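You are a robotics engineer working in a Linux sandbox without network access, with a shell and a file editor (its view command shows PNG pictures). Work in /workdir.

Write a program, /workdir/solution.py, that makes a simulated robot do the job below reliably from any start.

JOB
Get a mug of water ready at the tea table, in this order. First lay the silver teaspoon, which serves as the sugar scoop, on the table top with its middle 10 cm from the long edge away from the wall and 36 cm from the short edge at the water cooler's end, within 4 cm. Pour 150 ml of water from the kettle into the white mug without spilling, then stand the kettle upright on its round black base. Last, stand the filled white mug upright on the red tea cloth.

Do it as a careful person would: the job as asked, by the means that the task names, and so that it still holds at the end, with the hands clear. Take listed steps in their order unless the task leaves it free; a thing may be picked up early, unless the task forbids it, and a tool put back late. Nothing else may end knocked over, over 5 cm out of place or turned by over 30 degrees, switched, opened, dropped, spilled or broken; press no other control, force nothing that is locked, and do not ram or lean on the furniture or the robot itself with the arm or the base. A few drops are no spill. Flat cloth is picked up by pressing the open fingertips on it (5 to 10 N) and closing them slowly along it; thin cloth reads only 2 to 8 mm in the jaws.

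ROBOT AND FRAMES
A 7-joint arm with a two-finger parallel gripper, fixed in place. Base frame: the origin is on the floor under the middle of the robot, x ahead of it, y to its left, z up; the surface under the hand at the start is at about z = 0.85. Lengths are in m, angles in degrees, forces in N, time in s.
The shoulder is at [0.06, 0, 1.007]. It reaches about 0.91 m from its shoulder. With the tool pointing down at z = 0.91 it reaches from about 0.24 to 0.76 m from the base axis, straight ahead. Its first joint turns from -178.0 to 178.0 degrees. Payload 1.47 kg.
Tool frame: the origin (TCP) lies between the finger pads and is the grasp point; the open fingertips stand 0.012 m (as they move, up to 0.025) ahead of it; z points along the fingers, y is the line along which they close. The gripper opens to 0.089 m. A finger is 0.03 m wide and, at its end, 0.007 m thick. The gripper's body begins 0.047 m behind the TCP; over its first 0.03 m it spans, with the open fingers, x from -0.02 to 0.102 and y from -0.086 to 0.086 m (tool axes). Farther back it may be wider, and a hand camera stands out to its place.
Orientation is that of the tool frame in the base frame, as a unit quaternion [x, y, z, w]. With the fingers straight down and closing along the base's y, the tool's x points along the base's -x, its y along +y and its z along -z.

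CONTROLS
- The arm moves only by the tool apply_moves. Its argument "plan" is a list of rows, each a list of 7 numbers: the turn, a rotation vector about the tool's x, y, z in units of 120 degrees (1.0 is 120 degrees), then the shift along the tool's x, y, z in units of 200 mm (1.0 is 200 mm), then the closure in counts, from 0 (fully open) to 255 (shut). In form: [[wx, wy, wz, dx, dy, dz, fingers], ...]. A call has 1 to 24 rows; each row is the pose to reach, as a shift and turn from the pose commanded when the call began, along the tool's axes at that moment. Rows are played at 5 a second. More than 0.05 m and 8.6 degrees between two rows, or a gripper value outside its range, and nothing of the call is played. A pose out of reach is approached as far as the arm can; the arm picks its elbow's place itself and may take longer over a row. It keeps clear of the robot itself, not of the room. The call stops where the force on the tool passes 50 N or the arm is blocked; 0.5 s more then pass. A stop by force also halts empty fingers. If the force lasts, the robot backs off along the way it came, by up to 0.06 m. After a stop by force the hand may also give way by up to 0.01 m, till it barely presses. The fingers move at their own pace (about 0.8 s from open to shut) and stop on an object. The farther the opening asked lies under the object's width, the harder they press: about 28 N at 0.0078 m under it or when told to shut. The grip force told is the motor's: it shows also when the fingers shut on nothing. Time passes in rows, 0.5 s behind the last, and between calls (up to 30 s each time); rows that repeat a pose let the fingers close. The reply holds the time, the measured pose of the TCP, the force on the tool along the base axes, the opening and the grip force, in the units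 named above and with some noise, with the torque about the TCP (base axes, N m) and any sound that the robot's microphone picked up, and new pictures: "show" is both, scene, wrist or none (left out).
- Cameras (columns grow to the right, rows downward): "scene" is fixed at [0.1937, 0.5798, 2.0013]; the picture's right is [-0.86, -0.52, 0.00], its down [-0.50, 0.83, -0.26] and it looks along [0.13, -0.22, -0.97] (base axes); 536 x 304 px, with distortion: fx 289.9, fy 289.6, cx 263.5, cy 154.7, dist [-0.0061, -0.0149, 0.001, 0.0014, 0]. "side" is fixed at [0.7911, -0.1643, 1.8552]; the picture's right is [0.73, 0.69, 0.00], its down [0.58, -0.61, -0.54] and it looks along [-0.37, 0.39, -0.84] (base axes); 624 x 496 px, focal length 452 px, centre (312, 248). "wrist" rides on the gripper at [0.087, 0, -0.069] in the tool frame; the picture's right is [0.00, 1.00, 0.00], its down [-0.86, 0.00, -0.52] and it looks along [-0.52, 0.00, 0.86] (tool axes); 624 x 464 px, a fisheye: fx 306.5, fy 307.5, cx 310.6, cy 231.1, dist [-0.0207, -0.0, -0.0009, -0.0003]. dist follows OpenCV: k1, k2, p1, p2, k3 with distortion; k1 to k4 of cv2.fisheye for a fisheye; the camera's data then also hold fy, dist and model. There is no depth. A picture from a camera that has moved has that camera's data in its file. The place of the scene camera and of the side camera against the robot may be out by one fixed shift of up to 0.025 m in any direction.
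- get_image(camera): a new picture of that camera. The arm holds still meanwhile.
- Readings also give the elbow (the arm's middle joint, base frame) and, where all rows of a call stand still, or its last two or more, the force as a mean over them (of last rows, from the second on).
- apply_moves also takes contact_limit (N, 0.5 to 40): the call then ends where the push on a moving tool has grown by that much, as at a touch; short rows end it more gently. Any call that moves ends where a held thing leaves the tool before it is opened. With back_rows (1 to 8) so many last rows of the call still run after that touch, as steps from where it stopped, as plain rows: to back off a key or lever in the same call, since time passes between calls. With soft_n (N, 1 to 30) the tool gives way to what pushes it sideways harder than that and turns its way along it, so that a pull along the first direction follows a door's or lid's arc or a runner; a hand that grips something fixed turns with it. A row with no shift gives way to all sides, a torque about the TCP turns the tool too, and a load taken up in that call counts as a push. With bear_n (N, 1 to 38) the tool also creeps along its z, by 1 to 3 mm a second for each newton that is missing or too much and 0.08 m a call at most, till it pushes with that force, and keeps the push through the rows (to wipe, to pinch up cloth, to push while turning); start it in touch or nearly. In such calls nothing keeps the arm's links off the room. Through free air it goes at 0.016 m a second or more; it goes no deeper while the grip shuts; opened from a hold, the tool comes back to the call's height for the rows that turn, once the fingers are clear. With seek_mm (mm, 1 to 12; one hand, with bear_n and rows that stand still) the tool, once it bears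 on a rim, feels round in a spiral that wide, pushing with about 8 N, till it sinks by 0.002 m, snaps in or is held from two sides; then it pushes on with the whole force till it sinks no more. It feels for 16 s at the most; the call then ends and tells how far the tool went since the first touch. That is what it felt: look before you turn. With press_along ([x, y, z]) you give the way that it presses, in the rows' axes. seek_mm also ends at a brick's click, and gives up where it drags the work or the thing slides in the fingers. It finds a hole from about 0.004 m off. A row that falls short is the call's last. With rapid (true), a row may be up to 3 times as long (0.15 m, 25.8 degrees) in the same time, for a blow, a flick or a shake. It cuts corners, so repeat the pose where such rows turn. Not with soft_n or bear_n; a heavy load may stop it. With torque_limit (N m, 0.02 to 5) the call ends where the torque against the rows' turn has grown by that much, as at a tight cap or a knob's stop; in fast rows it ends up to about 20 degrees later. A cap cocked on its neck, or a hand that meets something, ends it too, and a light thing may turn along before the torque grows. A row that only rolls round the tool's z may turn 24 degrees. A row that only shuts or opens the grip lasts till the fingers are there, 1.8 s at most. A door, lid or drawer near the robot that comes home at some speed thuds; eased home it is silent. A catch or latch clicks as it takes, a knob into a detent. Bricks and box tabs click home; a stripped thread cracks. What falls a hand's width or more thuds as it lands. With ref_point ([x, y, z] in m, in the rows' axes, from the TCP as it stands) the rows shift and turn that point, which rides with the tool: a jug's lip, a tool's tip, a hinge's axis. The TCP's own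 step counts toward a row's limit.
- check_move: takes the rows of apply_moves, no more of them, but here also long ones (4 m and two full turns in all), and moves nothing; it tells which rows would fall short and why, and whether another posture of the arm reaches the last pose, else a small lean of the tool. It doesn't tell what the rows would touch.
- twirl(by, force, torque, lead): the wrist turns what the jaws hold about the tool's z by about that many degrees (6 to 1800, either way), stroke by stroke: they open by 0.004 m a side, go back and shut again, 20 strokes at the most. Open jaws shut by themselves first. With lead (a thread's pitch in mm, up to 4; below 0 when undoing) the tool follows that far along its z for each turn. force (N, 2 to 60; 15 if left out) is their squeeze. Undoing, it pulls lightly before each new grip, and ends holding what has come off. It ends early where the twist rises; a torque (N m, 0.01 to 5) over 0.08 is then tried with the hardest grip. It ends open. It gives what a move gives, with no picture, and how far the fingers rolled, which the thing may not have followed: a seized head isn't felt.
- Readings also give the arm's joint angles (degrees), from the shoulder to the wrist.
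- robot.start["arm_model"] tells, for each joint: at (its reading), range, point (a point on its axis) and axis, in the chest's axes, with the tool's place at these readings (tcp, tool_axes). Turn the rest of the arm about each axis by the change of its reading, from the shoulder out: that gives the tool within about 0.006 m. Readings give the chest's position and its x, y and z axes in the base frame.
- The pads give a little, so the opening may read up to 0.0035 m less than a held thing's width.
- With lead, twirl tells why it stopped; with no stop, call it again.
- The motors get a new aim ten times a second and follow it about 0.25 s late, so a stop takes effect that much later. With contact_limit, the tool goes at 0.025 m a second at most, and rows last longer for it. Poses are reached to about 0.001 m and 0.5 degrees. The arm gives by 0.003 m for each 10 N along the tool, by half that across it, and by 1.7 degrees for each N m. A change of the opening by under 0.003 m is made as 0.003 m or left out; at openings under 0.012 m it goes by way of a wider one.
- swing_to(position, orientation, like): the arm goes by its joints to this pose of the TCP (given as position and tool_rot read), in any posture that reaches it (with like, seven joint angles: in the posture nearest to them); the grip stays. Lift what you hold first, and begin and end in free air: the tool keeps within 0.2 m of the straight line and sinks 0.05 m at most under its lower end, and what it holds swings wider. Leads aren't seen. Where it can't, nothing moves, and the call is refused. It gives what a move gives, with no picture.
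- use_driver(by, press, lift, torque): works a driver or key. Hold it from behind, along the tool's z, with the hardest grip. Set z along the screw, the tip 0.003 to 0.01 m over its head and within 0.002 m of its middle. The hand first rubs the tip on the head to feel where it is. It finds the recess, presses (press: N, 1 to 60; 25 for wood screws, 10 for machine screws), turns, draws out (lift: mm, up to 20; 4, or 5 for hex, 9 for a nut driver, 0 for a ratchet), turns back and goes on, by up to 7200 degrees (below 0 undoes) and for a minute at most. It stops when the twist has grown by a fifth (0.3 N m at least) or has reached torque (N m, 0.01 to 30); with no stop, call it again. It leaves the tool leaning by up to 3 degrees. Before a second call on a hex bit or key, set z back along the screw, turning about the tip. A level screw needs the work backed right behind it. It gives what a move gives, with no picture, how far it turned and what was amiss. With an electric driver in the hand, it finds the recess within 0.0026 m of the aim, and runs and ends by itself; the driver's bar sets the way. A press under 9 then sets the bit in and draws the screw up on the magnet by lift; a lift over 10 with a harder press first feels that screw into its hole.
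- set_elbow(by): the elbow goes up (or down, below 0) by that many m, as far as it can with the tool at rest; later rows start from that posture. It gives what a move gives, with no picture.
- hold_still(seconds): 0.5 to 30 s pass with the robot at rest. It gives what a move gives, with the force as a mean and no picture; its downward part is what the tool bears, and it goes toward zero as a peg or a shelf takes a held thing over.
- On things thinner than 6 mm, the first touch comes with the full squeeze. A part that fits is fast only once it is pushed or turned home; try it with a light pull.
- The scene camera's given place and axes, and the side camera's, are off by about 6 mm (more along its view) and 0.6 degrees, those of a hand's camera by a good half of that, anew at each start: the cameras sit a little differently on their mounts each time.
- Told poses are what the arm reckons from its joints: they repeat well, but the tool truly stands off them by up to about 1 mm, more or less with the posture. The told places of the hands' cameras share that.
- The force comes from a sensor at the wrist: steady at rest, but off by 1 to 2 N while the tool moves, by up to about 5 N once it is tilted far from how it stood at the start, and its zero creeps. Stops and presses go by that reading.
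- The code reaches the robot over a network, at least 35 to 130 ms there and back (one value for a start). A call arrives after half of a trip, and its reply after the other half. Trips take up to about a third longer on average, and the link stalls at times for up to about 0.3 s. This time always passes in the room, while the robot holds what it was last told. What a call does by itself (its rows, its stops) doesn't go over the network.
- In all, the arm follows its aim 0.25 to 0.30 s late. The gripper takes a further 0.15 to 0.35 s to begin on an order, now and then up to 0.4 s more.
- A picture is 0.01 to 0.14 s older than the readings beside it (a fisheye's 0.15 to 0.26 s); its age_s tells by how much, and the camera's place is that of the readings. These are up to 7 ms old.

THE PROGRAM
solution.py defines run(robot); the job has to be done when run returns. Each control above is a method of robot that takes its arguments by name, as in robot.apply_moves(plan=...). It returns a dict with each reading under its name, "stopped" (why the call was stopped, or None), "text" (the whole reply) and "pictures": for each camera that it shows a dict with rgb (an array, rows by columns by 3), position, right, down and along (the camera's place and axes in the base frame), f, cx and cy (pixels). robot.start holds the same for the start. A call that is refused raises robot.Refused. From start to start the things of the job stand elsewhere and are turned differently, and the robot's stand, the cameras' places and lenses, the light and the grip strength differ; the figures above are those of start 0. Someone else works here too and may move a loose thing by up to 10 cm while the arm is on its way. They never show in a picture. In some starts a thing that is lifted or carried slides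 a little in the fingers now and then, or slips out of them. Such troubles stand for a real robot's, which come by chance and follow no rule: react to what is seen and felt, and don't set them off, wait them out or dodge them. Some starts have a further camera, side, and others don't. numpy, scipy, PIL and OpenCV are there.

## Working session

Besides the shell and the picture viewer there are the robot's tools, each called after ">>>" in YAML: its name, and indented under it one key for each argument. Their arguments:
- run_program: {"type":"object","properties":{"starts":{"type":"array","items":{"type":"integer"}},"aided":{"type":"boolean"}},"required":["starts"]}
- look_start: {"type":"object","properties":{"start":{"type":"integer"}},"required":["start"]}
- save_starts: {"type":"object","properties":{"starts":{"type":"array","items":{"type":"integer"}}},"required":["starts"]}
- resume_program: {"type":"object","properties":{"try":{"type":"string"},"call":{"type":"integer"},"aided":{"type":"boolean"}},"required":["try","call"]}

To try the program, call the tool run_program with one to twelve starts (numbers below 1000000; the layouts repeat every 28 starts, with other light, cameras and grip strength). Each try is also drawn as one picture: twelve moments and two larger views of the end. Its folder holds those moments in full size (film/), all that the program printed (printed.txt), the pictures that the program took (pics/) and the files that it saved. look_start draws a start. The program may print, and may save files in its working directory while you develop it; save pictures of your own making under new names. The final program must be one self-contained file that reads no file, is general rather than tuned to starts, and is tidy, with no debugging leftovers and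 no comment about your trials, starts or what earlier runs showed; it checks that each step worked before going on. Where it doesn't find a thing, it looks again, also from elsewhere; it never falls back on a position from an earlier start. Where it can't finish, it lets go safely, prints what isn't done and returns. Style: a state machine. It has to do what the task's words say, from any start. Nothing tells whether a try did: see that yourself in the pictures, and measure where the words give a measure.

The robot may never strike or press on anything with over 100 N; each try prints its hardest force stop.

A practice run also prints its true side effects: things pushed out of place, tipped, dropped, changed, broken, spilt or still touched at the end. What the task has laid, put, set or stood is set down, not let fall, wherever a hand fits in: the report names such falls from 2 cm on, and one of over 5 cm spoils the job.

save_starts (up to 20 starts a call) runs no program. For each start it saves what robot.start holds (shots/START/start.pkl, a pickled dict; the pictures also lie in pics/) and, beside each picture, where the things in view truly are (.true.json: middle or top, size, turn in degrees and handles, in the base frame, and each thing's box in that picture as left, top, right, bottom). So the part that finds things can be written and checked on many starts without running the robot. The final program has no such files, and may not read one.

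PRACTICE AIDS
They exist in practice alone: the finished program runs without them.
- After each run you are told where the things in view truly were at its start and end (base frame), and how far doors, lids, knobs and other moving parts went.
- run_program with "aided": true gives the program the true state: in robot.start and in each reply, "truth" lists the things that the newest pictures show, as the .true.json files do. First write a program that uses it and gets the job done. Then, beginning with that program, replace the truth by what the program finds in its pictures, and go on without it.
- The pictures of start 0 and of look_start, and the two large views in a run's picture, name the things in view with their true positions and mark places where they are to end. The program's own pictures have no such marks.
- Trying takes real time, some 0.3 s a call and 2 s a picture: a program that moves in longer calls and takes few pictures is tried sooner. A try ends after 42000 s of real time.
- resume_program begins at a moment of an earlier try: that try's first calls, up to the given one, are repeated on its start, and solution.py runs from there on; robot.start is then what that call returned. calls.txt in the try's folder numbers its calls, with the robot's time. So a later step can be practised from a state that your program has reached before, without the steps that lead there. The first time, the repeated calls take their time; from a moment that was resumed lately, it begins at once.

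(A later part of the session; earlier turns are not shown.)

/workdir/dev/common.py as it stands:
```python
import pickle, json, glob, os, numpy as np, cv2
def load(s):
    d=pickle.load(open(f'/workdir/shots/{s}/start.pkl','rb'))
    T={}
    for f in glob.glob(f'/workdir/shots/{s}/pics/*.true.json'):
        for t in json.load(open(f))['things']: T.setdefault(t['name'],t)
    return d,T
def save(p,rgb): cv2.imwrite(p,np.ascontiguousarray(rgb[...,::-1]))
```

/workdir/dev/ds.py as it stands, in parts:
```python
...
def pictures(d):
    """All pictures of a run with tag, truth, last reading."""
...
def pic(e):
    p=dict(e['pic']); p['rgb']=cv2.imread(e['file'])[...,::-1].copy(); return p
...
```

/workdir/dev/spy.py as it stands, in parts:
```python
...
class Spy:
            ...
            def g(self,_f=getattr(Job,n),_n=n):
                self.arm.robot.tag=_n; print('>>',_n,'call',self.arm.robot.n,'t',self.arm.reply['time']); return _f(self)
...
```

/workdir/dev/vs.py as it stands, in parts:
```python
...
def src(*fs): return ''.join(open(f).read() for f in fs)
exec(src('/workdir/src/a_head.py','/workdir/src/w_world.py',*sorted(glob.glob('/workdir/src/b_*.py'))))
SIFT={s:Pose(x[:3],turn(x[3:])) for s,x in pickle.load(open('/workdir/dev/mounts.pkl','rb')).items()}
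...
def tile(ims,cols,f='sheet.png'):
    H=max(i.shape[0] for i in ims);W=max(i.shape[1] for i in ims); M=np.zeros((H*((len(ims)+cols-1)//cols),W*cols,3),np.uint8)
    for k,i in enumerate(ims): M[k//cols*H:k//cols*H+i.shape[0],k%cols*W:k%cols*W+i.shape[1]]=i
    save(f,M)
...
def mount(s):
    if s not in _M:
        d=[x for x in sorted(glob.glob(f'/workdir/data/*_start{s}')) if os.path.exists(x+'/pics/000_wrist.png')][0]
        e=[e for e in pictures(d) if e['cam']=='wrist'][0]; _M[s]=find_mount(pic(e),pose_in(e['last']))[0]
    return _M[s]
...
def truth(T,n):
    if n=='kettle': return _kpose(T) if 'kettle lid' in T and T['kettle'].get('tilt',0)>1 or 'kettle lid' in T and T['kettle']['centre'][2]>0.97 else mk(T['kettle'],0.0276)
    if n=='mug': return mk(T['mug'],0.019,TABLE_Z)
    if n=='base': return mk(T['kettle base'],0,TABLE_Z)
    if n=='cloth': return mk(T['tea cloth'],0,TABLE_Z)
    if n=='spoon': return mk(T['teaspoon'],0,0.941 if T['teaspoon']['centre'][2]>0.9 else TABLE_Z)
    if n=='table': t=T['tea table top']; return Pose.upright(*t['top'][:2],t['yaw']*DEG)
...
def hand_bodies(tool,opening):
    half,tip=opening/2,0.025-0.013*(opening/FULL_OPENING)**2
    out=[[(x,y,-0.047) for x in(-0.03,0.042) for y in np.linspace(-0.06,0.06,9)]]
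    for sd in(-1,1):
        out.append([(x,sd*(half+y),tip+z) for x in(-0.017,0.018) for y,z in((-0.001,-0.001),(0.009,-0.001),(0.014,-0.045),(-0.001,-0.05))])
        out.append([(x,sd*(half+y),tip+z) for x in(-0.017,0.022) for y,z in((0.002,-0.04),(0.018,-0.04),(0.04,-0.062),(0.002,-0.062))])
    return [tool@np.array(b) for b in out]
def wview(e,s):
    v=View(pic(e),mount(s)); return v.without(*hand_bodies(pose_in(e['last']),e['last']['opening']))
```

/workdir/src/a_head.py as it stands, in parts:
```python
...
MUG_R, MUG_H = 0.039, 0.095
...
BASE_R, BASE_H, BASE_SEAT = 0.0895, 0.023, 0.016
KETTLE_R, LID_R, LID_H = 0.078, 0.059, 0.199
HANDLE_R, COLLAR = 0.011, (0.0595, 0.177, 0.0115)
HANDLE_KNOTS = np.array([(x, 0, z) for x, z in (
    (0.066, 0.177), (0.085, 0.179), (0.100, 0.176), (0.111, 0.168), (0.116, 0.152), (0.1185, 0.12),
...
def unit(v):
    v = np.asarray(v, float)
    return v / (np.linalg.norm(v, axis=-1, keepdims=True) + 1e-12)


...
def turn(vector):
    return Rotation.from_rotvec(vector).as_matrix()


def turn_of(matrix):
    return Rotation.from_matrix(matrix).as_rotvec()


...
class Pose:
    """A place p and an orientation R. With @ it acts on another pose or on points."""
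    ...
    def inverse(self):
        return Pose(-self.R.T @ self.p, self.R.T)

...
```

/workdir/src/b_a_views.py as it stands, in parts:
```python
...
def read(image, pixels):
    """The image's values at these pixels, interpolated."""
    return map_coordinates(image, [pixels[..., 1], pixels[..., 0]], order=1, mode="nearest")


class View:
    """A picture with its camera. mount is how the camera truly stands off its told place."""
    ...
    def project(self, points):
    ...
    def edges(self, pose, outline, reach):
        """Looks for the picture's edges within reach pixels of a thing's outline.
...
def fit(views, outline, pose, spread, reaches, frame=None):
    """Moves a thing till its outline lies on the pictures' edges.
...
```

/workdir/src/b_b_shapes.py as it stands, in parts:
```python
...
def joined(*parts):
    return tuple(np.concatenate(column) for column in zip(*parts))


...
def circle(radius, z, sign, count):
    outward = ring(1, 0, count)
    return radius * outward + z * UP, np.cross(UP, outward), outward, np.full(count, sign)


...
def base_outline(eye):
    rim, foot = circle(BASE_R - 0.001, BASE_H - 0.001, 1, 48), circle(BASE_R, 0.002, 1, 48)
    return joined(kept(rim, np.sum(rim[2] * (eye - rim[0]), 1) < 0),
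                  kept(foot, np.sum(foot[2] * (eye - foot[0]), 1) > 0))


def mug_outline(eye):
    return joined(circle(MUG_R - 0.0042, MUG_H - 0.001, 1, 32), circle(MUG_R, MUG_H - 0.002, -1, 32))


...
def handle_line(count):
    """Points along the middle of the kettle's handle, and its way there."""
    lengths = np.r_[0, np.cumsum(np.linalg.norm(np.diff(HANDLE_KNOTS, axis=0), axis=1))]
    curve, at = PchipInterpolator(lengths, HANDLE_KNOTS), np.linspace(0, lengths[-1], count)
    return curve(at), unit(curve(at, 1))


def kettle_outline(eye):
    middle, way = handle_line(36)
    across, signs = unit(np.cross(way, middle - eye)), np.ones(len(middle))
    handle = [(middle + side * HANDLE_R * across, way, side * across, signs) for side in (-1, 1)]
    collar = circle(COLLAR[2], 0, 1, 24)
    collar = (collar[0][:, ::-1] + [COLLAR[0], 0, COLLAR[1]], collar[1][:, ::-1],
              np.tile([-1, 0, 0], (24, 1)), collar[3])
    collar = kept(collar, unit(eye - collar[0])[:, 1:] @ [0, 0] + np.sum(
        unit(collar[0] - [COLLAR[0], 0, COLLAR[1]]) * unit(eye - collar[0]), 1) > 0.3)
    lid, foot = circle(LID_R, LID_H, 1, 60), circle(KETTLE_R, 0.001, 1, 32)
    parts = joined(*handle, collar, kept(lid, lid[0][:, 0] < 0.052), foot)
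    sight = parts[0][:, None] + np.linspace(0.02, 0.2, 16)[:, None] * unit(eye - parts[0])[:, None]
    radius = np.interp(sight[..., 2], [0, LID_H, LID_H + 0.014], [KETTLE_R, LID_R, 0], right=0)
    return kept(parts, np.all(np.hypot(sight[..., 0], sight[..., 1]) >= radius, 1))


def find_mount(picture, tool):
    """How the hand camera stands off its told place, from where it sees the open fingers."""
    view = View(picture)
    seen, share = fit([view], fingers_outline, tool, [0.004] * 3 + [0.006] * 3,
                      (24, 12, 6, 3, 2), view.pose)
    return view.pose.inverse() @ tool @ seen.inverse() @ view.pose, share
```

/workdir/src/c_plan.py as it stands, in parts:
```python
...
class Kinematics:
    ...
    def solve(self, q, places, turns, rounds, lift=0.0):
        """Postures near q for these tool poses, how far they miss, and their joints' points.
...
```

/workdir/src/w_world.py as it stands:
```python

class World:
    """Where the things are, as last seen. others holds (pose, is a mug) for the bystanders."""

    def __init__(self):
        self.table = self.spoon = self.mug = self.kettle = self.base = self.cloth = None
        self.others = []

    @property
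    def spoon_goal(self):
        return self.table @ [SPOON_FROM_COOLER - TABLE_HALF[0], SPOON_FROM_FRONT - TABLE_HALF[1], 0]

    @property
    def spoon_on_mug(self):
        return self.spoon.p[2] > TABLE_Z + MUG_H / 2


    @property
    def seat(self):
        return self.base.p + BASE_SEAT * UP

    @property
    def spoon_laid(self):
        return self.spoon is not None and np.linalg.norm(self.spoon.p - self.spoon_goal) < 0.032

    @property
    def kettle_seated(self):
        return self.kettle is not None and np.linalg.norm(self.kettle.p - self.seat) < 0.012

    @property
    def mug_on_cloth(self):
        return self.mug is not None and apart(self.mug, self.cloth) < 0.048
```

View /workdir/dev/sheet.png

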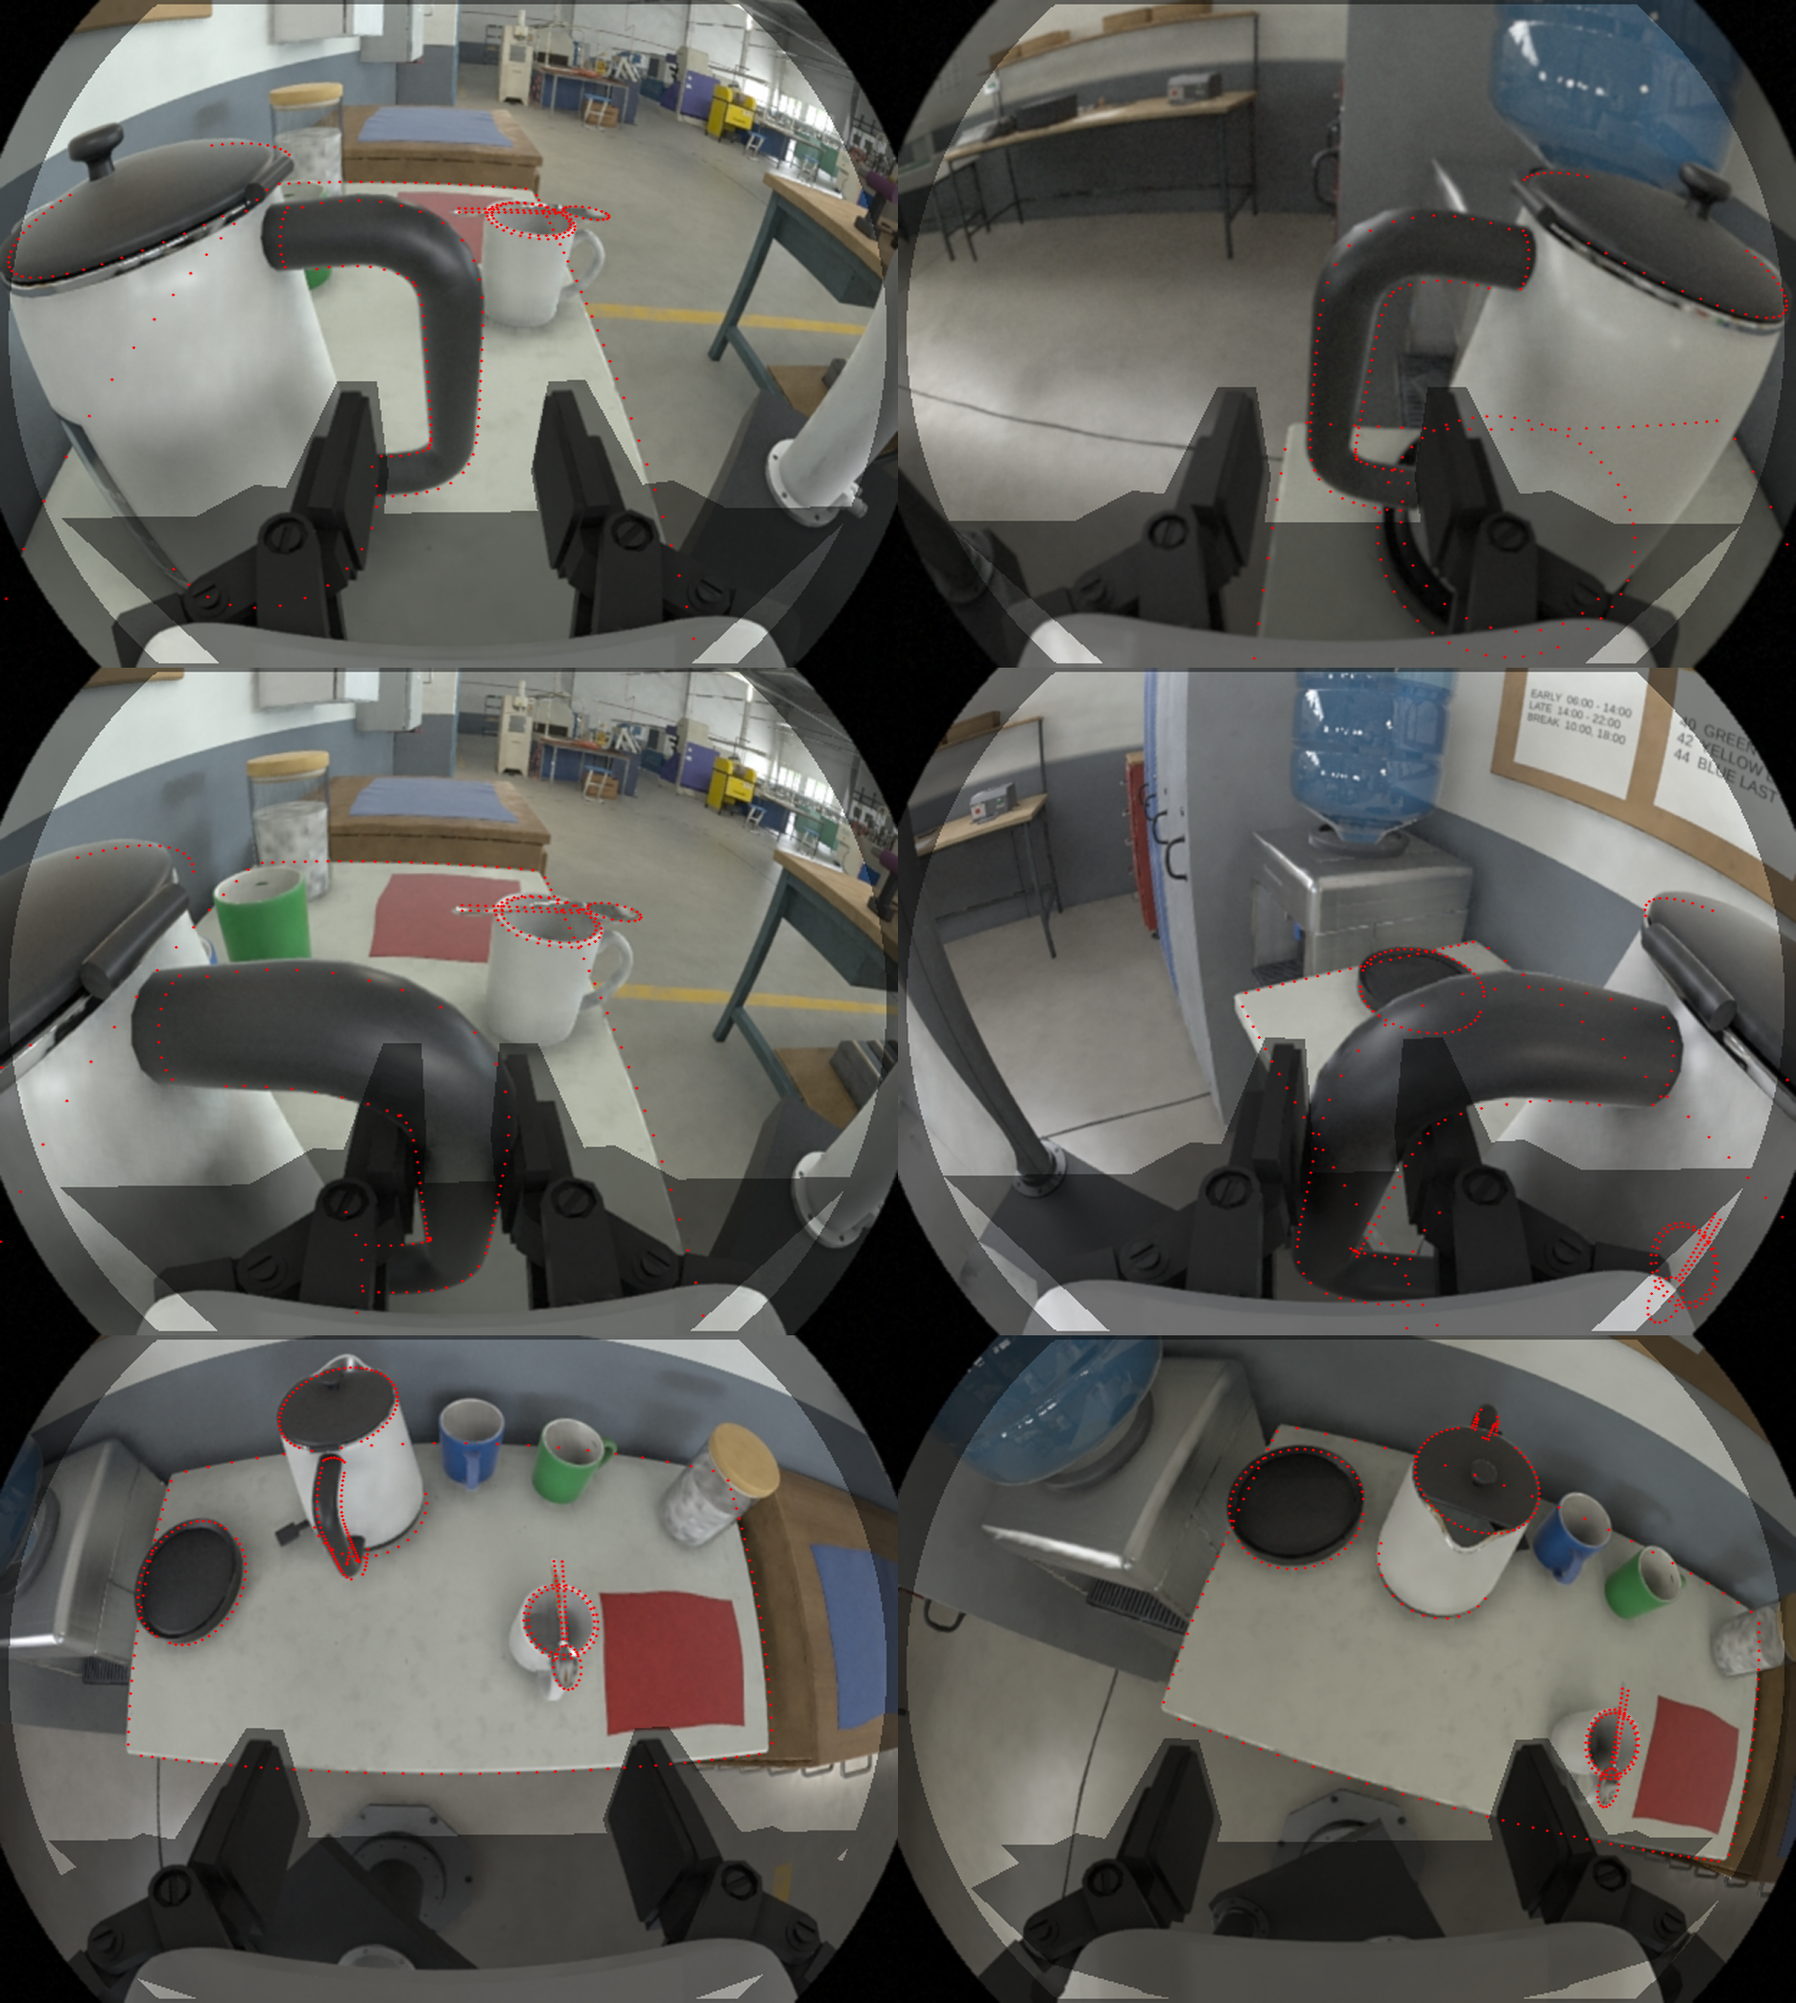

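```bash
cd /workdir; python3 - <<'E'
p='src/b_b_shapes.py'; s=open(p).read()
a=s.index('def kettle_outline'); b=s.index('def find_mount')
s=s[:a]+'''def kettle_outline(eye):
    middle, way = handle_line(36)
    across, signs = unit(np.cross(way, middle - eye)), np.ones(len(middle))
    handle = [(middle + side * HANDLE_R * across, way, side * across, signs) for side in (-1, 1)]
    _, way, outward, signs = (column[..., ::-1] for column in circle(1, 0, 1, 24))
    collar = (COLLAR_AT + COLLAR_R * outward, way, np.tile([-1, 0, 0], (24, 1)), signs)
    lid = circle(LID_EDGE[0], LID_EDGE[1], 1, 60)
    parts = joined(*handle, kept(collar, outward @ unit(eye - COLLAR_AT) > 0.4),
                   kept(lid, np.abs(lid[2][:, 0]) < 0.9), circle(FOOT[0], FOOT[1], 1, 32))
    sight = parts[0][:, None] + np.linspace(0.015, 0.2, 16)[:, None] * unit(eye - parts[0])[:, None]
    radius = np.interp(sight[..., 2], [0, LID_H, LID_H + 0.008, LID_H + 0.014],
                       [KETTLE_R - 0.003, LID_R - 0.002, 0.05, 0], right=0)
    return kept(parts, np.all(np.hypot(sight[..., 0], sight[..., 1]) >= radius, 1))


'''+s[b:]
s=s.replace("circle(BASE_R - 0.001, BASE_H - 0.001, 1, 48), circle(BASE_R, 0.002, 1, 48)","circle(BB[0], BB[1], 1, 48), circle(BB[2], BB[3], 1, 48)")
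s=s.replace("circle(MUG_R - 0.0042, MUG_H - 0.001, 1, 32), circle(MUG_R, MUG_H - 0.002, -1, 32)","circle(MM[0], MM[1], 1, 32), circle(MM[2], MM[3], -1, 32)")
open(p,'w').write(s)
p='src/a_head.py'; s=open(p).read()
s=s.replace("HANDLE_R, COLLAR = 0.011, (0.0595, 0.177, 0.0115)","HANDLE_R, COLLAR_R, COLLAR_AT = 0.011, 0.0115, np.array([0.058, 0, 0.177])\nLID_EDGE=(0.058,0.198);FOOT=(0.076,0.001);BB=(0.087,0.022,0.087,0.002);MM=(0.0348,0.094,0.039,0.093)")
open(p,'w').write(s)
p='src/b_a_views.py'; s=open(p).read(); s=s.replace('> 305]','> 312]'); open(p,'w').write(s)
p='dev/vs.py'; s=open(p).read()
s=s.replace("out=[[(x,y,-0.047) for x in(-0.03,0.042) for y in np.linspace(-0.06,0.06,9)]]","out=[]").replace("v=View(pic(e),mount(s)); return","v=View(pic(e),mount(s)); v.usable[405:]=0; return")
s=s.replace("((0.002,-0.04),(0.018,-0.04),(0.04,-0.062),(0.002,-0.062))","((0.0,-0.042),(0.02,-0.04),(0.044,-0.062),(0.03,-0.085),(-0.008,-0.085))")
open(p,'w').write(s)
E
cd dev; cat > km.py <<'E'
from vs import *
import itertools
G=globals(); name=sys.argv[1]
spec={'kettle':['HANDLE_R','COLLAR_R','COLLAR_AT','LID_EDGE','FOOT','HANDLE_KNOTS'],'base':['BB'],'mug':['MM']}[name]
outline={'kettle':kettle_outline,'base':base_outline,'mug':mug_outline}[name]
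x0=np.concatenate([np.ravel(G[k]) for k in spec]); shapes=[np.shape(G[k]) for k in spec]; free=np.nonzero(x0)[0]
def setp(d):
    x=x0.copy(); x[free]+=d; i=0
    for k,sh in zip(spec,shapes): n=int(np.prod(sh)); G[k]=x[i:i+n].reshape(sh); i+=n
_kept=kept; tape=None; rec=None
def kept(part,keep):
    if tape is not None: keep=next(tape)
    elif rec is not None: rec.append(keep)
    return _kept(part,keep)
D=[]
for d in sorted(glob.glob('../data/01[34]_start*')):
    s=int(d.split('start')[1]); P=[e for e in pictures(d) if e['cam']=='wrist']
    if name=='kettle': P=[e for e in P if any(t in e['tag'] for t in('close kettle','after',':grip')) and 'make' not in e['tag']]+[e for e in P if 'survey' in e['tag']][:2]+[e for e in P if 'held' in e['tag'] and '014' in d][:2]
    if name=='base': P=[e for e in P if 'survey' in e['tag']][:2]
    if name=='mug': P=[e for e in P if 'close mug' in e['tag'] or 'close spoon' in e['tag']]+[e for e in P if 'survey' in e['tag']][3:6]
    for e in P:
        v=wview(e,s); v.cues={'grey':v.cues['grey']}; v.rgb=None; D.append((v,truth(e['T'],name),e['tag']))
print(len(D)); d=np.zeros(len(free)); sp=np.array([.0012]*3+[.004,.004,.01])
for it in range(4):
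    A=np.eye(len(d))/0.003**2; b=-d/0.003**2; Q=[]
    for v,pose,tag in D:
        setp(d); p,q=fit([v],outline,pose,sp,(8,4,2)); Q.append((tag.split(':')[-1],q,*(pose.inverse()@p).p*1000))
        eye=p.inverse()@v.pose.p; rec=[]; pts,nor,pl,cl=v.edges(p,outline,5 if it<2 else 3); masks=rec; rec=None
        tape=iter(masks); allp=outline(eye)[0]; idx=[int(np.argmin(np.abs(allp-a).sum(1))) for a in pts]
        def r(y):
            global tape
            setp(y[6:]); tape=iter(masks); o=outline(eye)[0][idx]; tape=None
            return np.sum(v.project(pose@Pose(y[:3],turn(y[3:6]))@o)*nor,1)-pl
        rel=pose.inverse()@p; y=np.r_[rel.p,turn_of(rel.R),d]; r0=r(y); J=np.column_stack([(r(y+1e-5*e)-r0)/1e-5 for e in np.eye(len(y))])
        w=cl/(1+(r0/2)**2)/4; H=J.T*w@J; g=J.T*w@r0; H[:6,:6]+=np.diag(1/sp**2); g[:6]+=y[:6]/sp**2
        K=H[6:,:6]@np.linalg.inv(H[:6,:6]); A+=H[6:,6:]-K@H[:6,6:]; b-=g[6:]-K@g[:6]
    d=d+np.linalg.solve(A,b); setp(d)
    for t in sorted(set(q[0] for q in Q)): a=np.array([q[1:] for q in Q if q[0]==t]); print(it,t,len(a),'share %.2f min %.2f'%(a[:,0].mean(),a[:,0].min()),np.round(a[:,1:].mean(0),1),np.round(a[:,1:].std(0),1)) if it in(0,3) else 0
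for k in spec: print(k,np.round(G[k],4).tolist())
E
python3 km.py kettle > km.out & (python3 km.py base; python3 km.py mug); wait; cat km.out
```

```text
24
0 survey 24 share 0.61 min 0.31 [-0.   0.   0.1] [0.2 0.2 0.1]
3 survey 24 share 0.61 min 0.31 [-0.   0.   0.1] [0.2 0.2 0.1]
BB [0.087, 0.022, 0.087, 0.002]
49
0 close mug 5 share 0.37 min 0.17 [ 0.8 -0.   0.4] [0.2 0.2 0.2]
0 close spoon 11 share 0.35 min 0.16 [0.1 0.1 0.2] [0.3 0.4 0.2]
0 survey 33 share 0.61 min 0.33 [0.2 0.  0. ] [0.3 0.3 0.1]
3 close mug 5 share 0.37 min 0.17 [ 0.8 -0.   0.4] [0.2 0.2 0.2]
3 close spoon 11 share 0.35 min 0.16 [0.1 0.1 0.2] [0.3 0.4 0.2]
3 survey 33 share 0.61 min 0.33 [0.2 0.  0. ] [0.3 0.3 0.1]
MM [0.0348, 0.094, 0.039, 0.093]
89
0 after 8 share 0.46 min 0.28 [ 0.5 -0.3  0.3] [0.7 0.6 0.5]
0 close kettle 20 share 0.56 min 0.35 [ 0.7 -0.1  0.3] [0.7 0.6 0.3]
0 grip 20 share 0.37 min 0.11 [-0.1  0.   0.2] [0.4 0.2 0.2]
0 held 17 share 0.40 min 0.20 [-0.2 -0.2  0.4] [0.5 0.3 0.3]
0 survey 24 share 0.70 min 0.53 [ 0.  -0.1  0.2] [0.5 0.7 0.4]
3 after 8 share 0.46 min 0.28 [ 0.5 -0.3  0.3] [0.7 0.6 0.5]
3 close kettle 20 share 0.56 min 0.35 [ 0.7 -0.1  0.3] [0.7 0.6 0.3]
3 grip 20 share 0.37 min 0.11 [-0.1  0.   0.2] [0.4 0.2 0.2]
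3 held 17 share 0.40 min 0.20 [-0.2 -0.2  0.4] [0.5 0.3 0.3]
3 survey 24 share 0.70 min 0.53 [ 0.  -0.1  0.2] [0.5 0.7 0.4]
HANDLE_R 0.011
COLLAR_R 0.0115
COLLAR_AT [0.058, 0.0, 0.177]
LID_EDGE [0.058, 0.198]
FOOT [0.076, 0.001]
HANDLE_KNOTS [[0.066, 0.0, 0.177], [0.085, 0.0, 0.179], [0.1, 0.0, 0.176], [0.111, 0.0, 0.168], [0.116, 0.0, 0.152], [0.1185, 0.0, 0.12], [0.121, 0.0, 0.072], [0.118, 0.0, 0.055], [0.108, 0.0, 0.044], [0.083, 0.0, 0.037]]
```

```bash
cd /workdir; ls; ls src dev data; wc -l src/*; cat build.sh; cat src/a_head.py src/w_world.py
```

```text
__pycache__
build.sh
data
dev
pics
runs
shots
solution.py
src
start0
data:
013_start57
013_start58
013_start63
013_start65
013_start66
013_start68
013_start69
013_start71
013_start72
013_start74
013_start76
013_start82
014_start57
014_start58
014_start63
014_start65
014_start66
014_start68
014_start71
014_start72
014_start74
014_start76

dev:
calib.py
cam.py
common.py
dry.py
ds.py
e1.py
e2.py
e3.py
e4.py
e5.py
fm.py
fm2.py
fm3.py
g1.py
g2.py
ih.py
jl.py
km.out
km.py
lib0.py
list.py
m_scene.png
m_side.png
m_wrist.png
mont.py
mounts.pkl
mounts.py
mounts2.pkl
n1.py
room.py
sheet.png
sheet.py
spy.py
t2.py
t3.py
t4.py
t5.py
tdbg.py
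tp.py
truth_eyes.py
ts.py
ts2.py
v1.py
vs.py
x0.npy

src:
a_head.py
b_a_views.py
b_b_shapes.py
c_plan.py
d_arm.py
e_job.py
w_world.py
  153 src/a_head.py
  154 src/b_a_views.py
   88 src/b_b_shapes.py
  442 src/c_plan.py
   93 src/d_arm.py
  281 src/e_job.py
   32 src/w_world.py
 1243 total
#!/bin/bash
# build.sh final | dev [extra files]
cd /workdir/src
mode=$1; shift
case $mode in
 final) cat a_head.py w_world.py b_*.py c_plan.py d_arm.py d_eyes.py e_job.py > ../solution.py;;
 dev) cat a_head.py w_world.py b_*.py c_plan.py d_arm.py d_eyes.py e_job.py ../dev/spy.py "${@/#/../dev/}" > ../solution.py;;
 truth) cat a_head.py w_world.py c_plan.py d_arm.py e_job.py ../dev/truth_eyes.py ../dev/spy.py "${@/#/../dev/}" > ../solution.py;;
esac
python3 -m py_compile ../solution.py && wc -l ../solution.py
"""Get a mug of water ready at the tea table.

A state machine lays the teaspoon down, pours 150 ml from the kettle into the white mug, stands
the kettle on its base and stands the mug on the tea cloth.

Things are found by fitting their outlines in the hand camera's pictures. Moves are chosen from
candidates that are checked for reach and for clearance. The kettle is too heavy for a plain pinch
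of its handle, so it is taken from the side, with one finger through the loop. The water is
metered by weight.

Units are m, rad, N and s. Points are in the robot's base frame unless said otherwise.
"""
import copy
import itertools
from collections import Counter, namedtuple
from enum import Enum, auto

import cv2
import numpy as np
from scipy.interpolate import PchipInterpolator
from scipy.ndimage import map_coordinates
from scipy.spatial.transform import Rotation, Slerp

DEG = np.pi / 180
UP = np.array([0.0, 0.0, 1.0])

# The job.
SPOON_FROM_FRONT, SPOON_FROM_COOLER = 0.10, 0.36
WATER_ML = 150.0
ML_PER_N = 1000 / 9.81

# The furniture, in the table's frame: x away from the cooler, y toward the wall.
TABLE_Z = 0.85
TABLE_HALF = np.array([0.46, 0.225])
WALL_Y, BOARD_Y, BOARD_Z = 0.244, 0.230, 0.27
COOLER_X, COOLER_Y = -0.50, -0.10

# The things, each in its own frame: the origin under its middle, x toward its handle or bowl.
MUG_R, MUG_H = 0.039, 0.095
JAR_R, JAR_H = 0.055, 0.19
BASE_R, BASE_H, BASE_SEAT = 0.0895, 0.023, 0.016
KETTLE_R, LID_R, LID_H = 0.078, 0.059, 0.199
HANDLE_R, COLLAR_R, COLLAR_AT = 0.011, 0.0115, np.array([0.058, 0, 0.177])
LID_EDGE=(0.058,0.198);FOOT=(0.076,0.001);BB=(0.087,0.022,0.087,0.002);MM=(0.0348,0.094,0.039,0.093)
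HANDLE_KNOTS = np.array([(x, 0, z) for x, z in (
    (0.066, 0.177), (0.085, 0.179), (0.100, 0.176), (0.111, 0.168), (0.116, 0.152), (0.1185, 0.12),
    (0.121, 0.072), (0.118, 0.055), (0.108, 0.044), (0.083, 0.037))])
LIP = np.array([-0.082, 0.0, 0.196])
SPOON_HALF, SPOON_NECK_H, SPOON_SAG = 0.07, 0.009, 0.003

# The hand, in the tool's frame.
FULL_OPENING = 0.089
CAMERA_AT = np.array([0.087, 0.0, -0.069])
CAMERA_TILT = 31.1 * DEG


class Setback(Exception):
    """A step did not work out."""


# ---------------------------------------------------------------------------------------------
# Geometry
# ---------------------------------------------------------------------------------------------

def unit(v):
    v = np.asarray(v, float)
    return v / (np.linalg.norm(v, axis=-1, keepdims=True) + 1e-12)


def wrap(angle):
    return (angle + np.pi) % (2 * np.pi) - np.pi


def heading(angle):
    """Level unit vectors at these azimuths."""
    return np.stack([np.cos(angle), np.sin(angle), np.zeros_like(angle)], -1)


def ring(radius, z, count):
    return radius * heading(np.arange(count) * 2 * np.pi / count) + z * UP


def turn(vector):
    return Rotation.from_rotvec(vector).as_matrix()


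def turn_of(matrix):
    return Rotation.from_matrix(matrix).as_rotvec()


def axes(z, x):
    """The orientation with this z axis and its x axis as near to x as can be."""
    z = unit(z)
    x = unit(np.asarray(x, float) - np.dot(x, z) * z)
    return np.column_stack([x, np.cross(z, x), z])


class Pose:
    """A place p and an orientation R. With @ it acts on another pose or on points."""

    def __init__(self, p=(0, 0, 0), R=None):
        self.p = np.array(p, float)
        self.R = np.eye(3) if R is None else np.array(R, float)

    @classmethod
    def upright(cls, x, y, yaw=0.0, z=TABLE_Z):
        return cls([x, y, z], turn(UP * yaw))

    def __matmul__(self, other):
        if isinstance(other, Pose):
            return Pose(self.p + self.R @ other.p, self.R @ other.R)
        return np.asarray(other, float) @ self.R.T + self.p

    def inverse(self):
        return Pose(-self.R.T @ self.p, self.R.T)

    def shifted(self, by):
        return Pose(self.p + by, self.R)

    def backed(self, by):
        return self.shifted(-by * self.R[:, 2])

    def at_height(self, z):
        return Pose([self.p[0], self.p[1], z], self.R)

    @property
    def yaw(self):
        return np.arctan2(self.R[1, 0], self.R[0, 0])

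    @property
    def tilt(self):
        return np.arccos(np.clip(self.R[2, 2], -1, 1))


def apart(a, b):
    """The level distance between two poses."""
    return np.linalg.norm(a.p[:2] - b.p[:2])


def twist(a, b):
    """The turn about the vertical from pose a to pose b."""
    q = Rotation.from_matrix(b.R @ a.R.T).as_quat()
    return wrap(2 * np.arctan2(q[2], q[3]))


def between(a, b, steps, spin=None):
    """Poses on the straight way from a to b, without a, turning by spin about the vertical."""
    spin = twist(a, b) if spin is None else spin
    part = np.arange(1, steps + 1)[:, None] / steps
    rest = turn_of(turn(-UP * spin) @ b.R @ a.R.T)
    turns = turn(part * spin * UP) @ turn(part * rest) @ a.R
    return [Pose(p, R) for p, R in zip(a.p + part * (b.p - a.p), turns)]


class World:
    """Where the things are, as last seen. others holds (pose, is a mug) for the bystanders."""

    def __init__(self):
        self.table = self.spoon = self.mug = self.kettle = self.base = self.cloth = None
        self.others = []

    @property
    def spoon_goal(self):
        return self.table @ [SPOON_FROM_COOLER - TABLE_HALF[0], SPOON_FROM_FRONT - TABLE_HALF[1], 0]

    @property
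    def spoon_on_mug(self):
        return self.spoon.p[2] > TABLE_Z + MUG_H / 2


    @property
    def seat(self):
        return self.base.p + BASE_SEAT * UP

    @property
    def spoon_laid(self):
        return self.spoon is not None and np.linalg.norm(self.spoon.p - self.spoon_goal) < 0.032

    @property
    def kettle_seated(self):
        return self.kettle is not None and np.linalg.norm(self.kettle.p - self.seat) < 0.012

    @property
    def mug_on_cloth(self):
        return self.mug is not None and apart(self.mug, self.cloth) < 0.048
```

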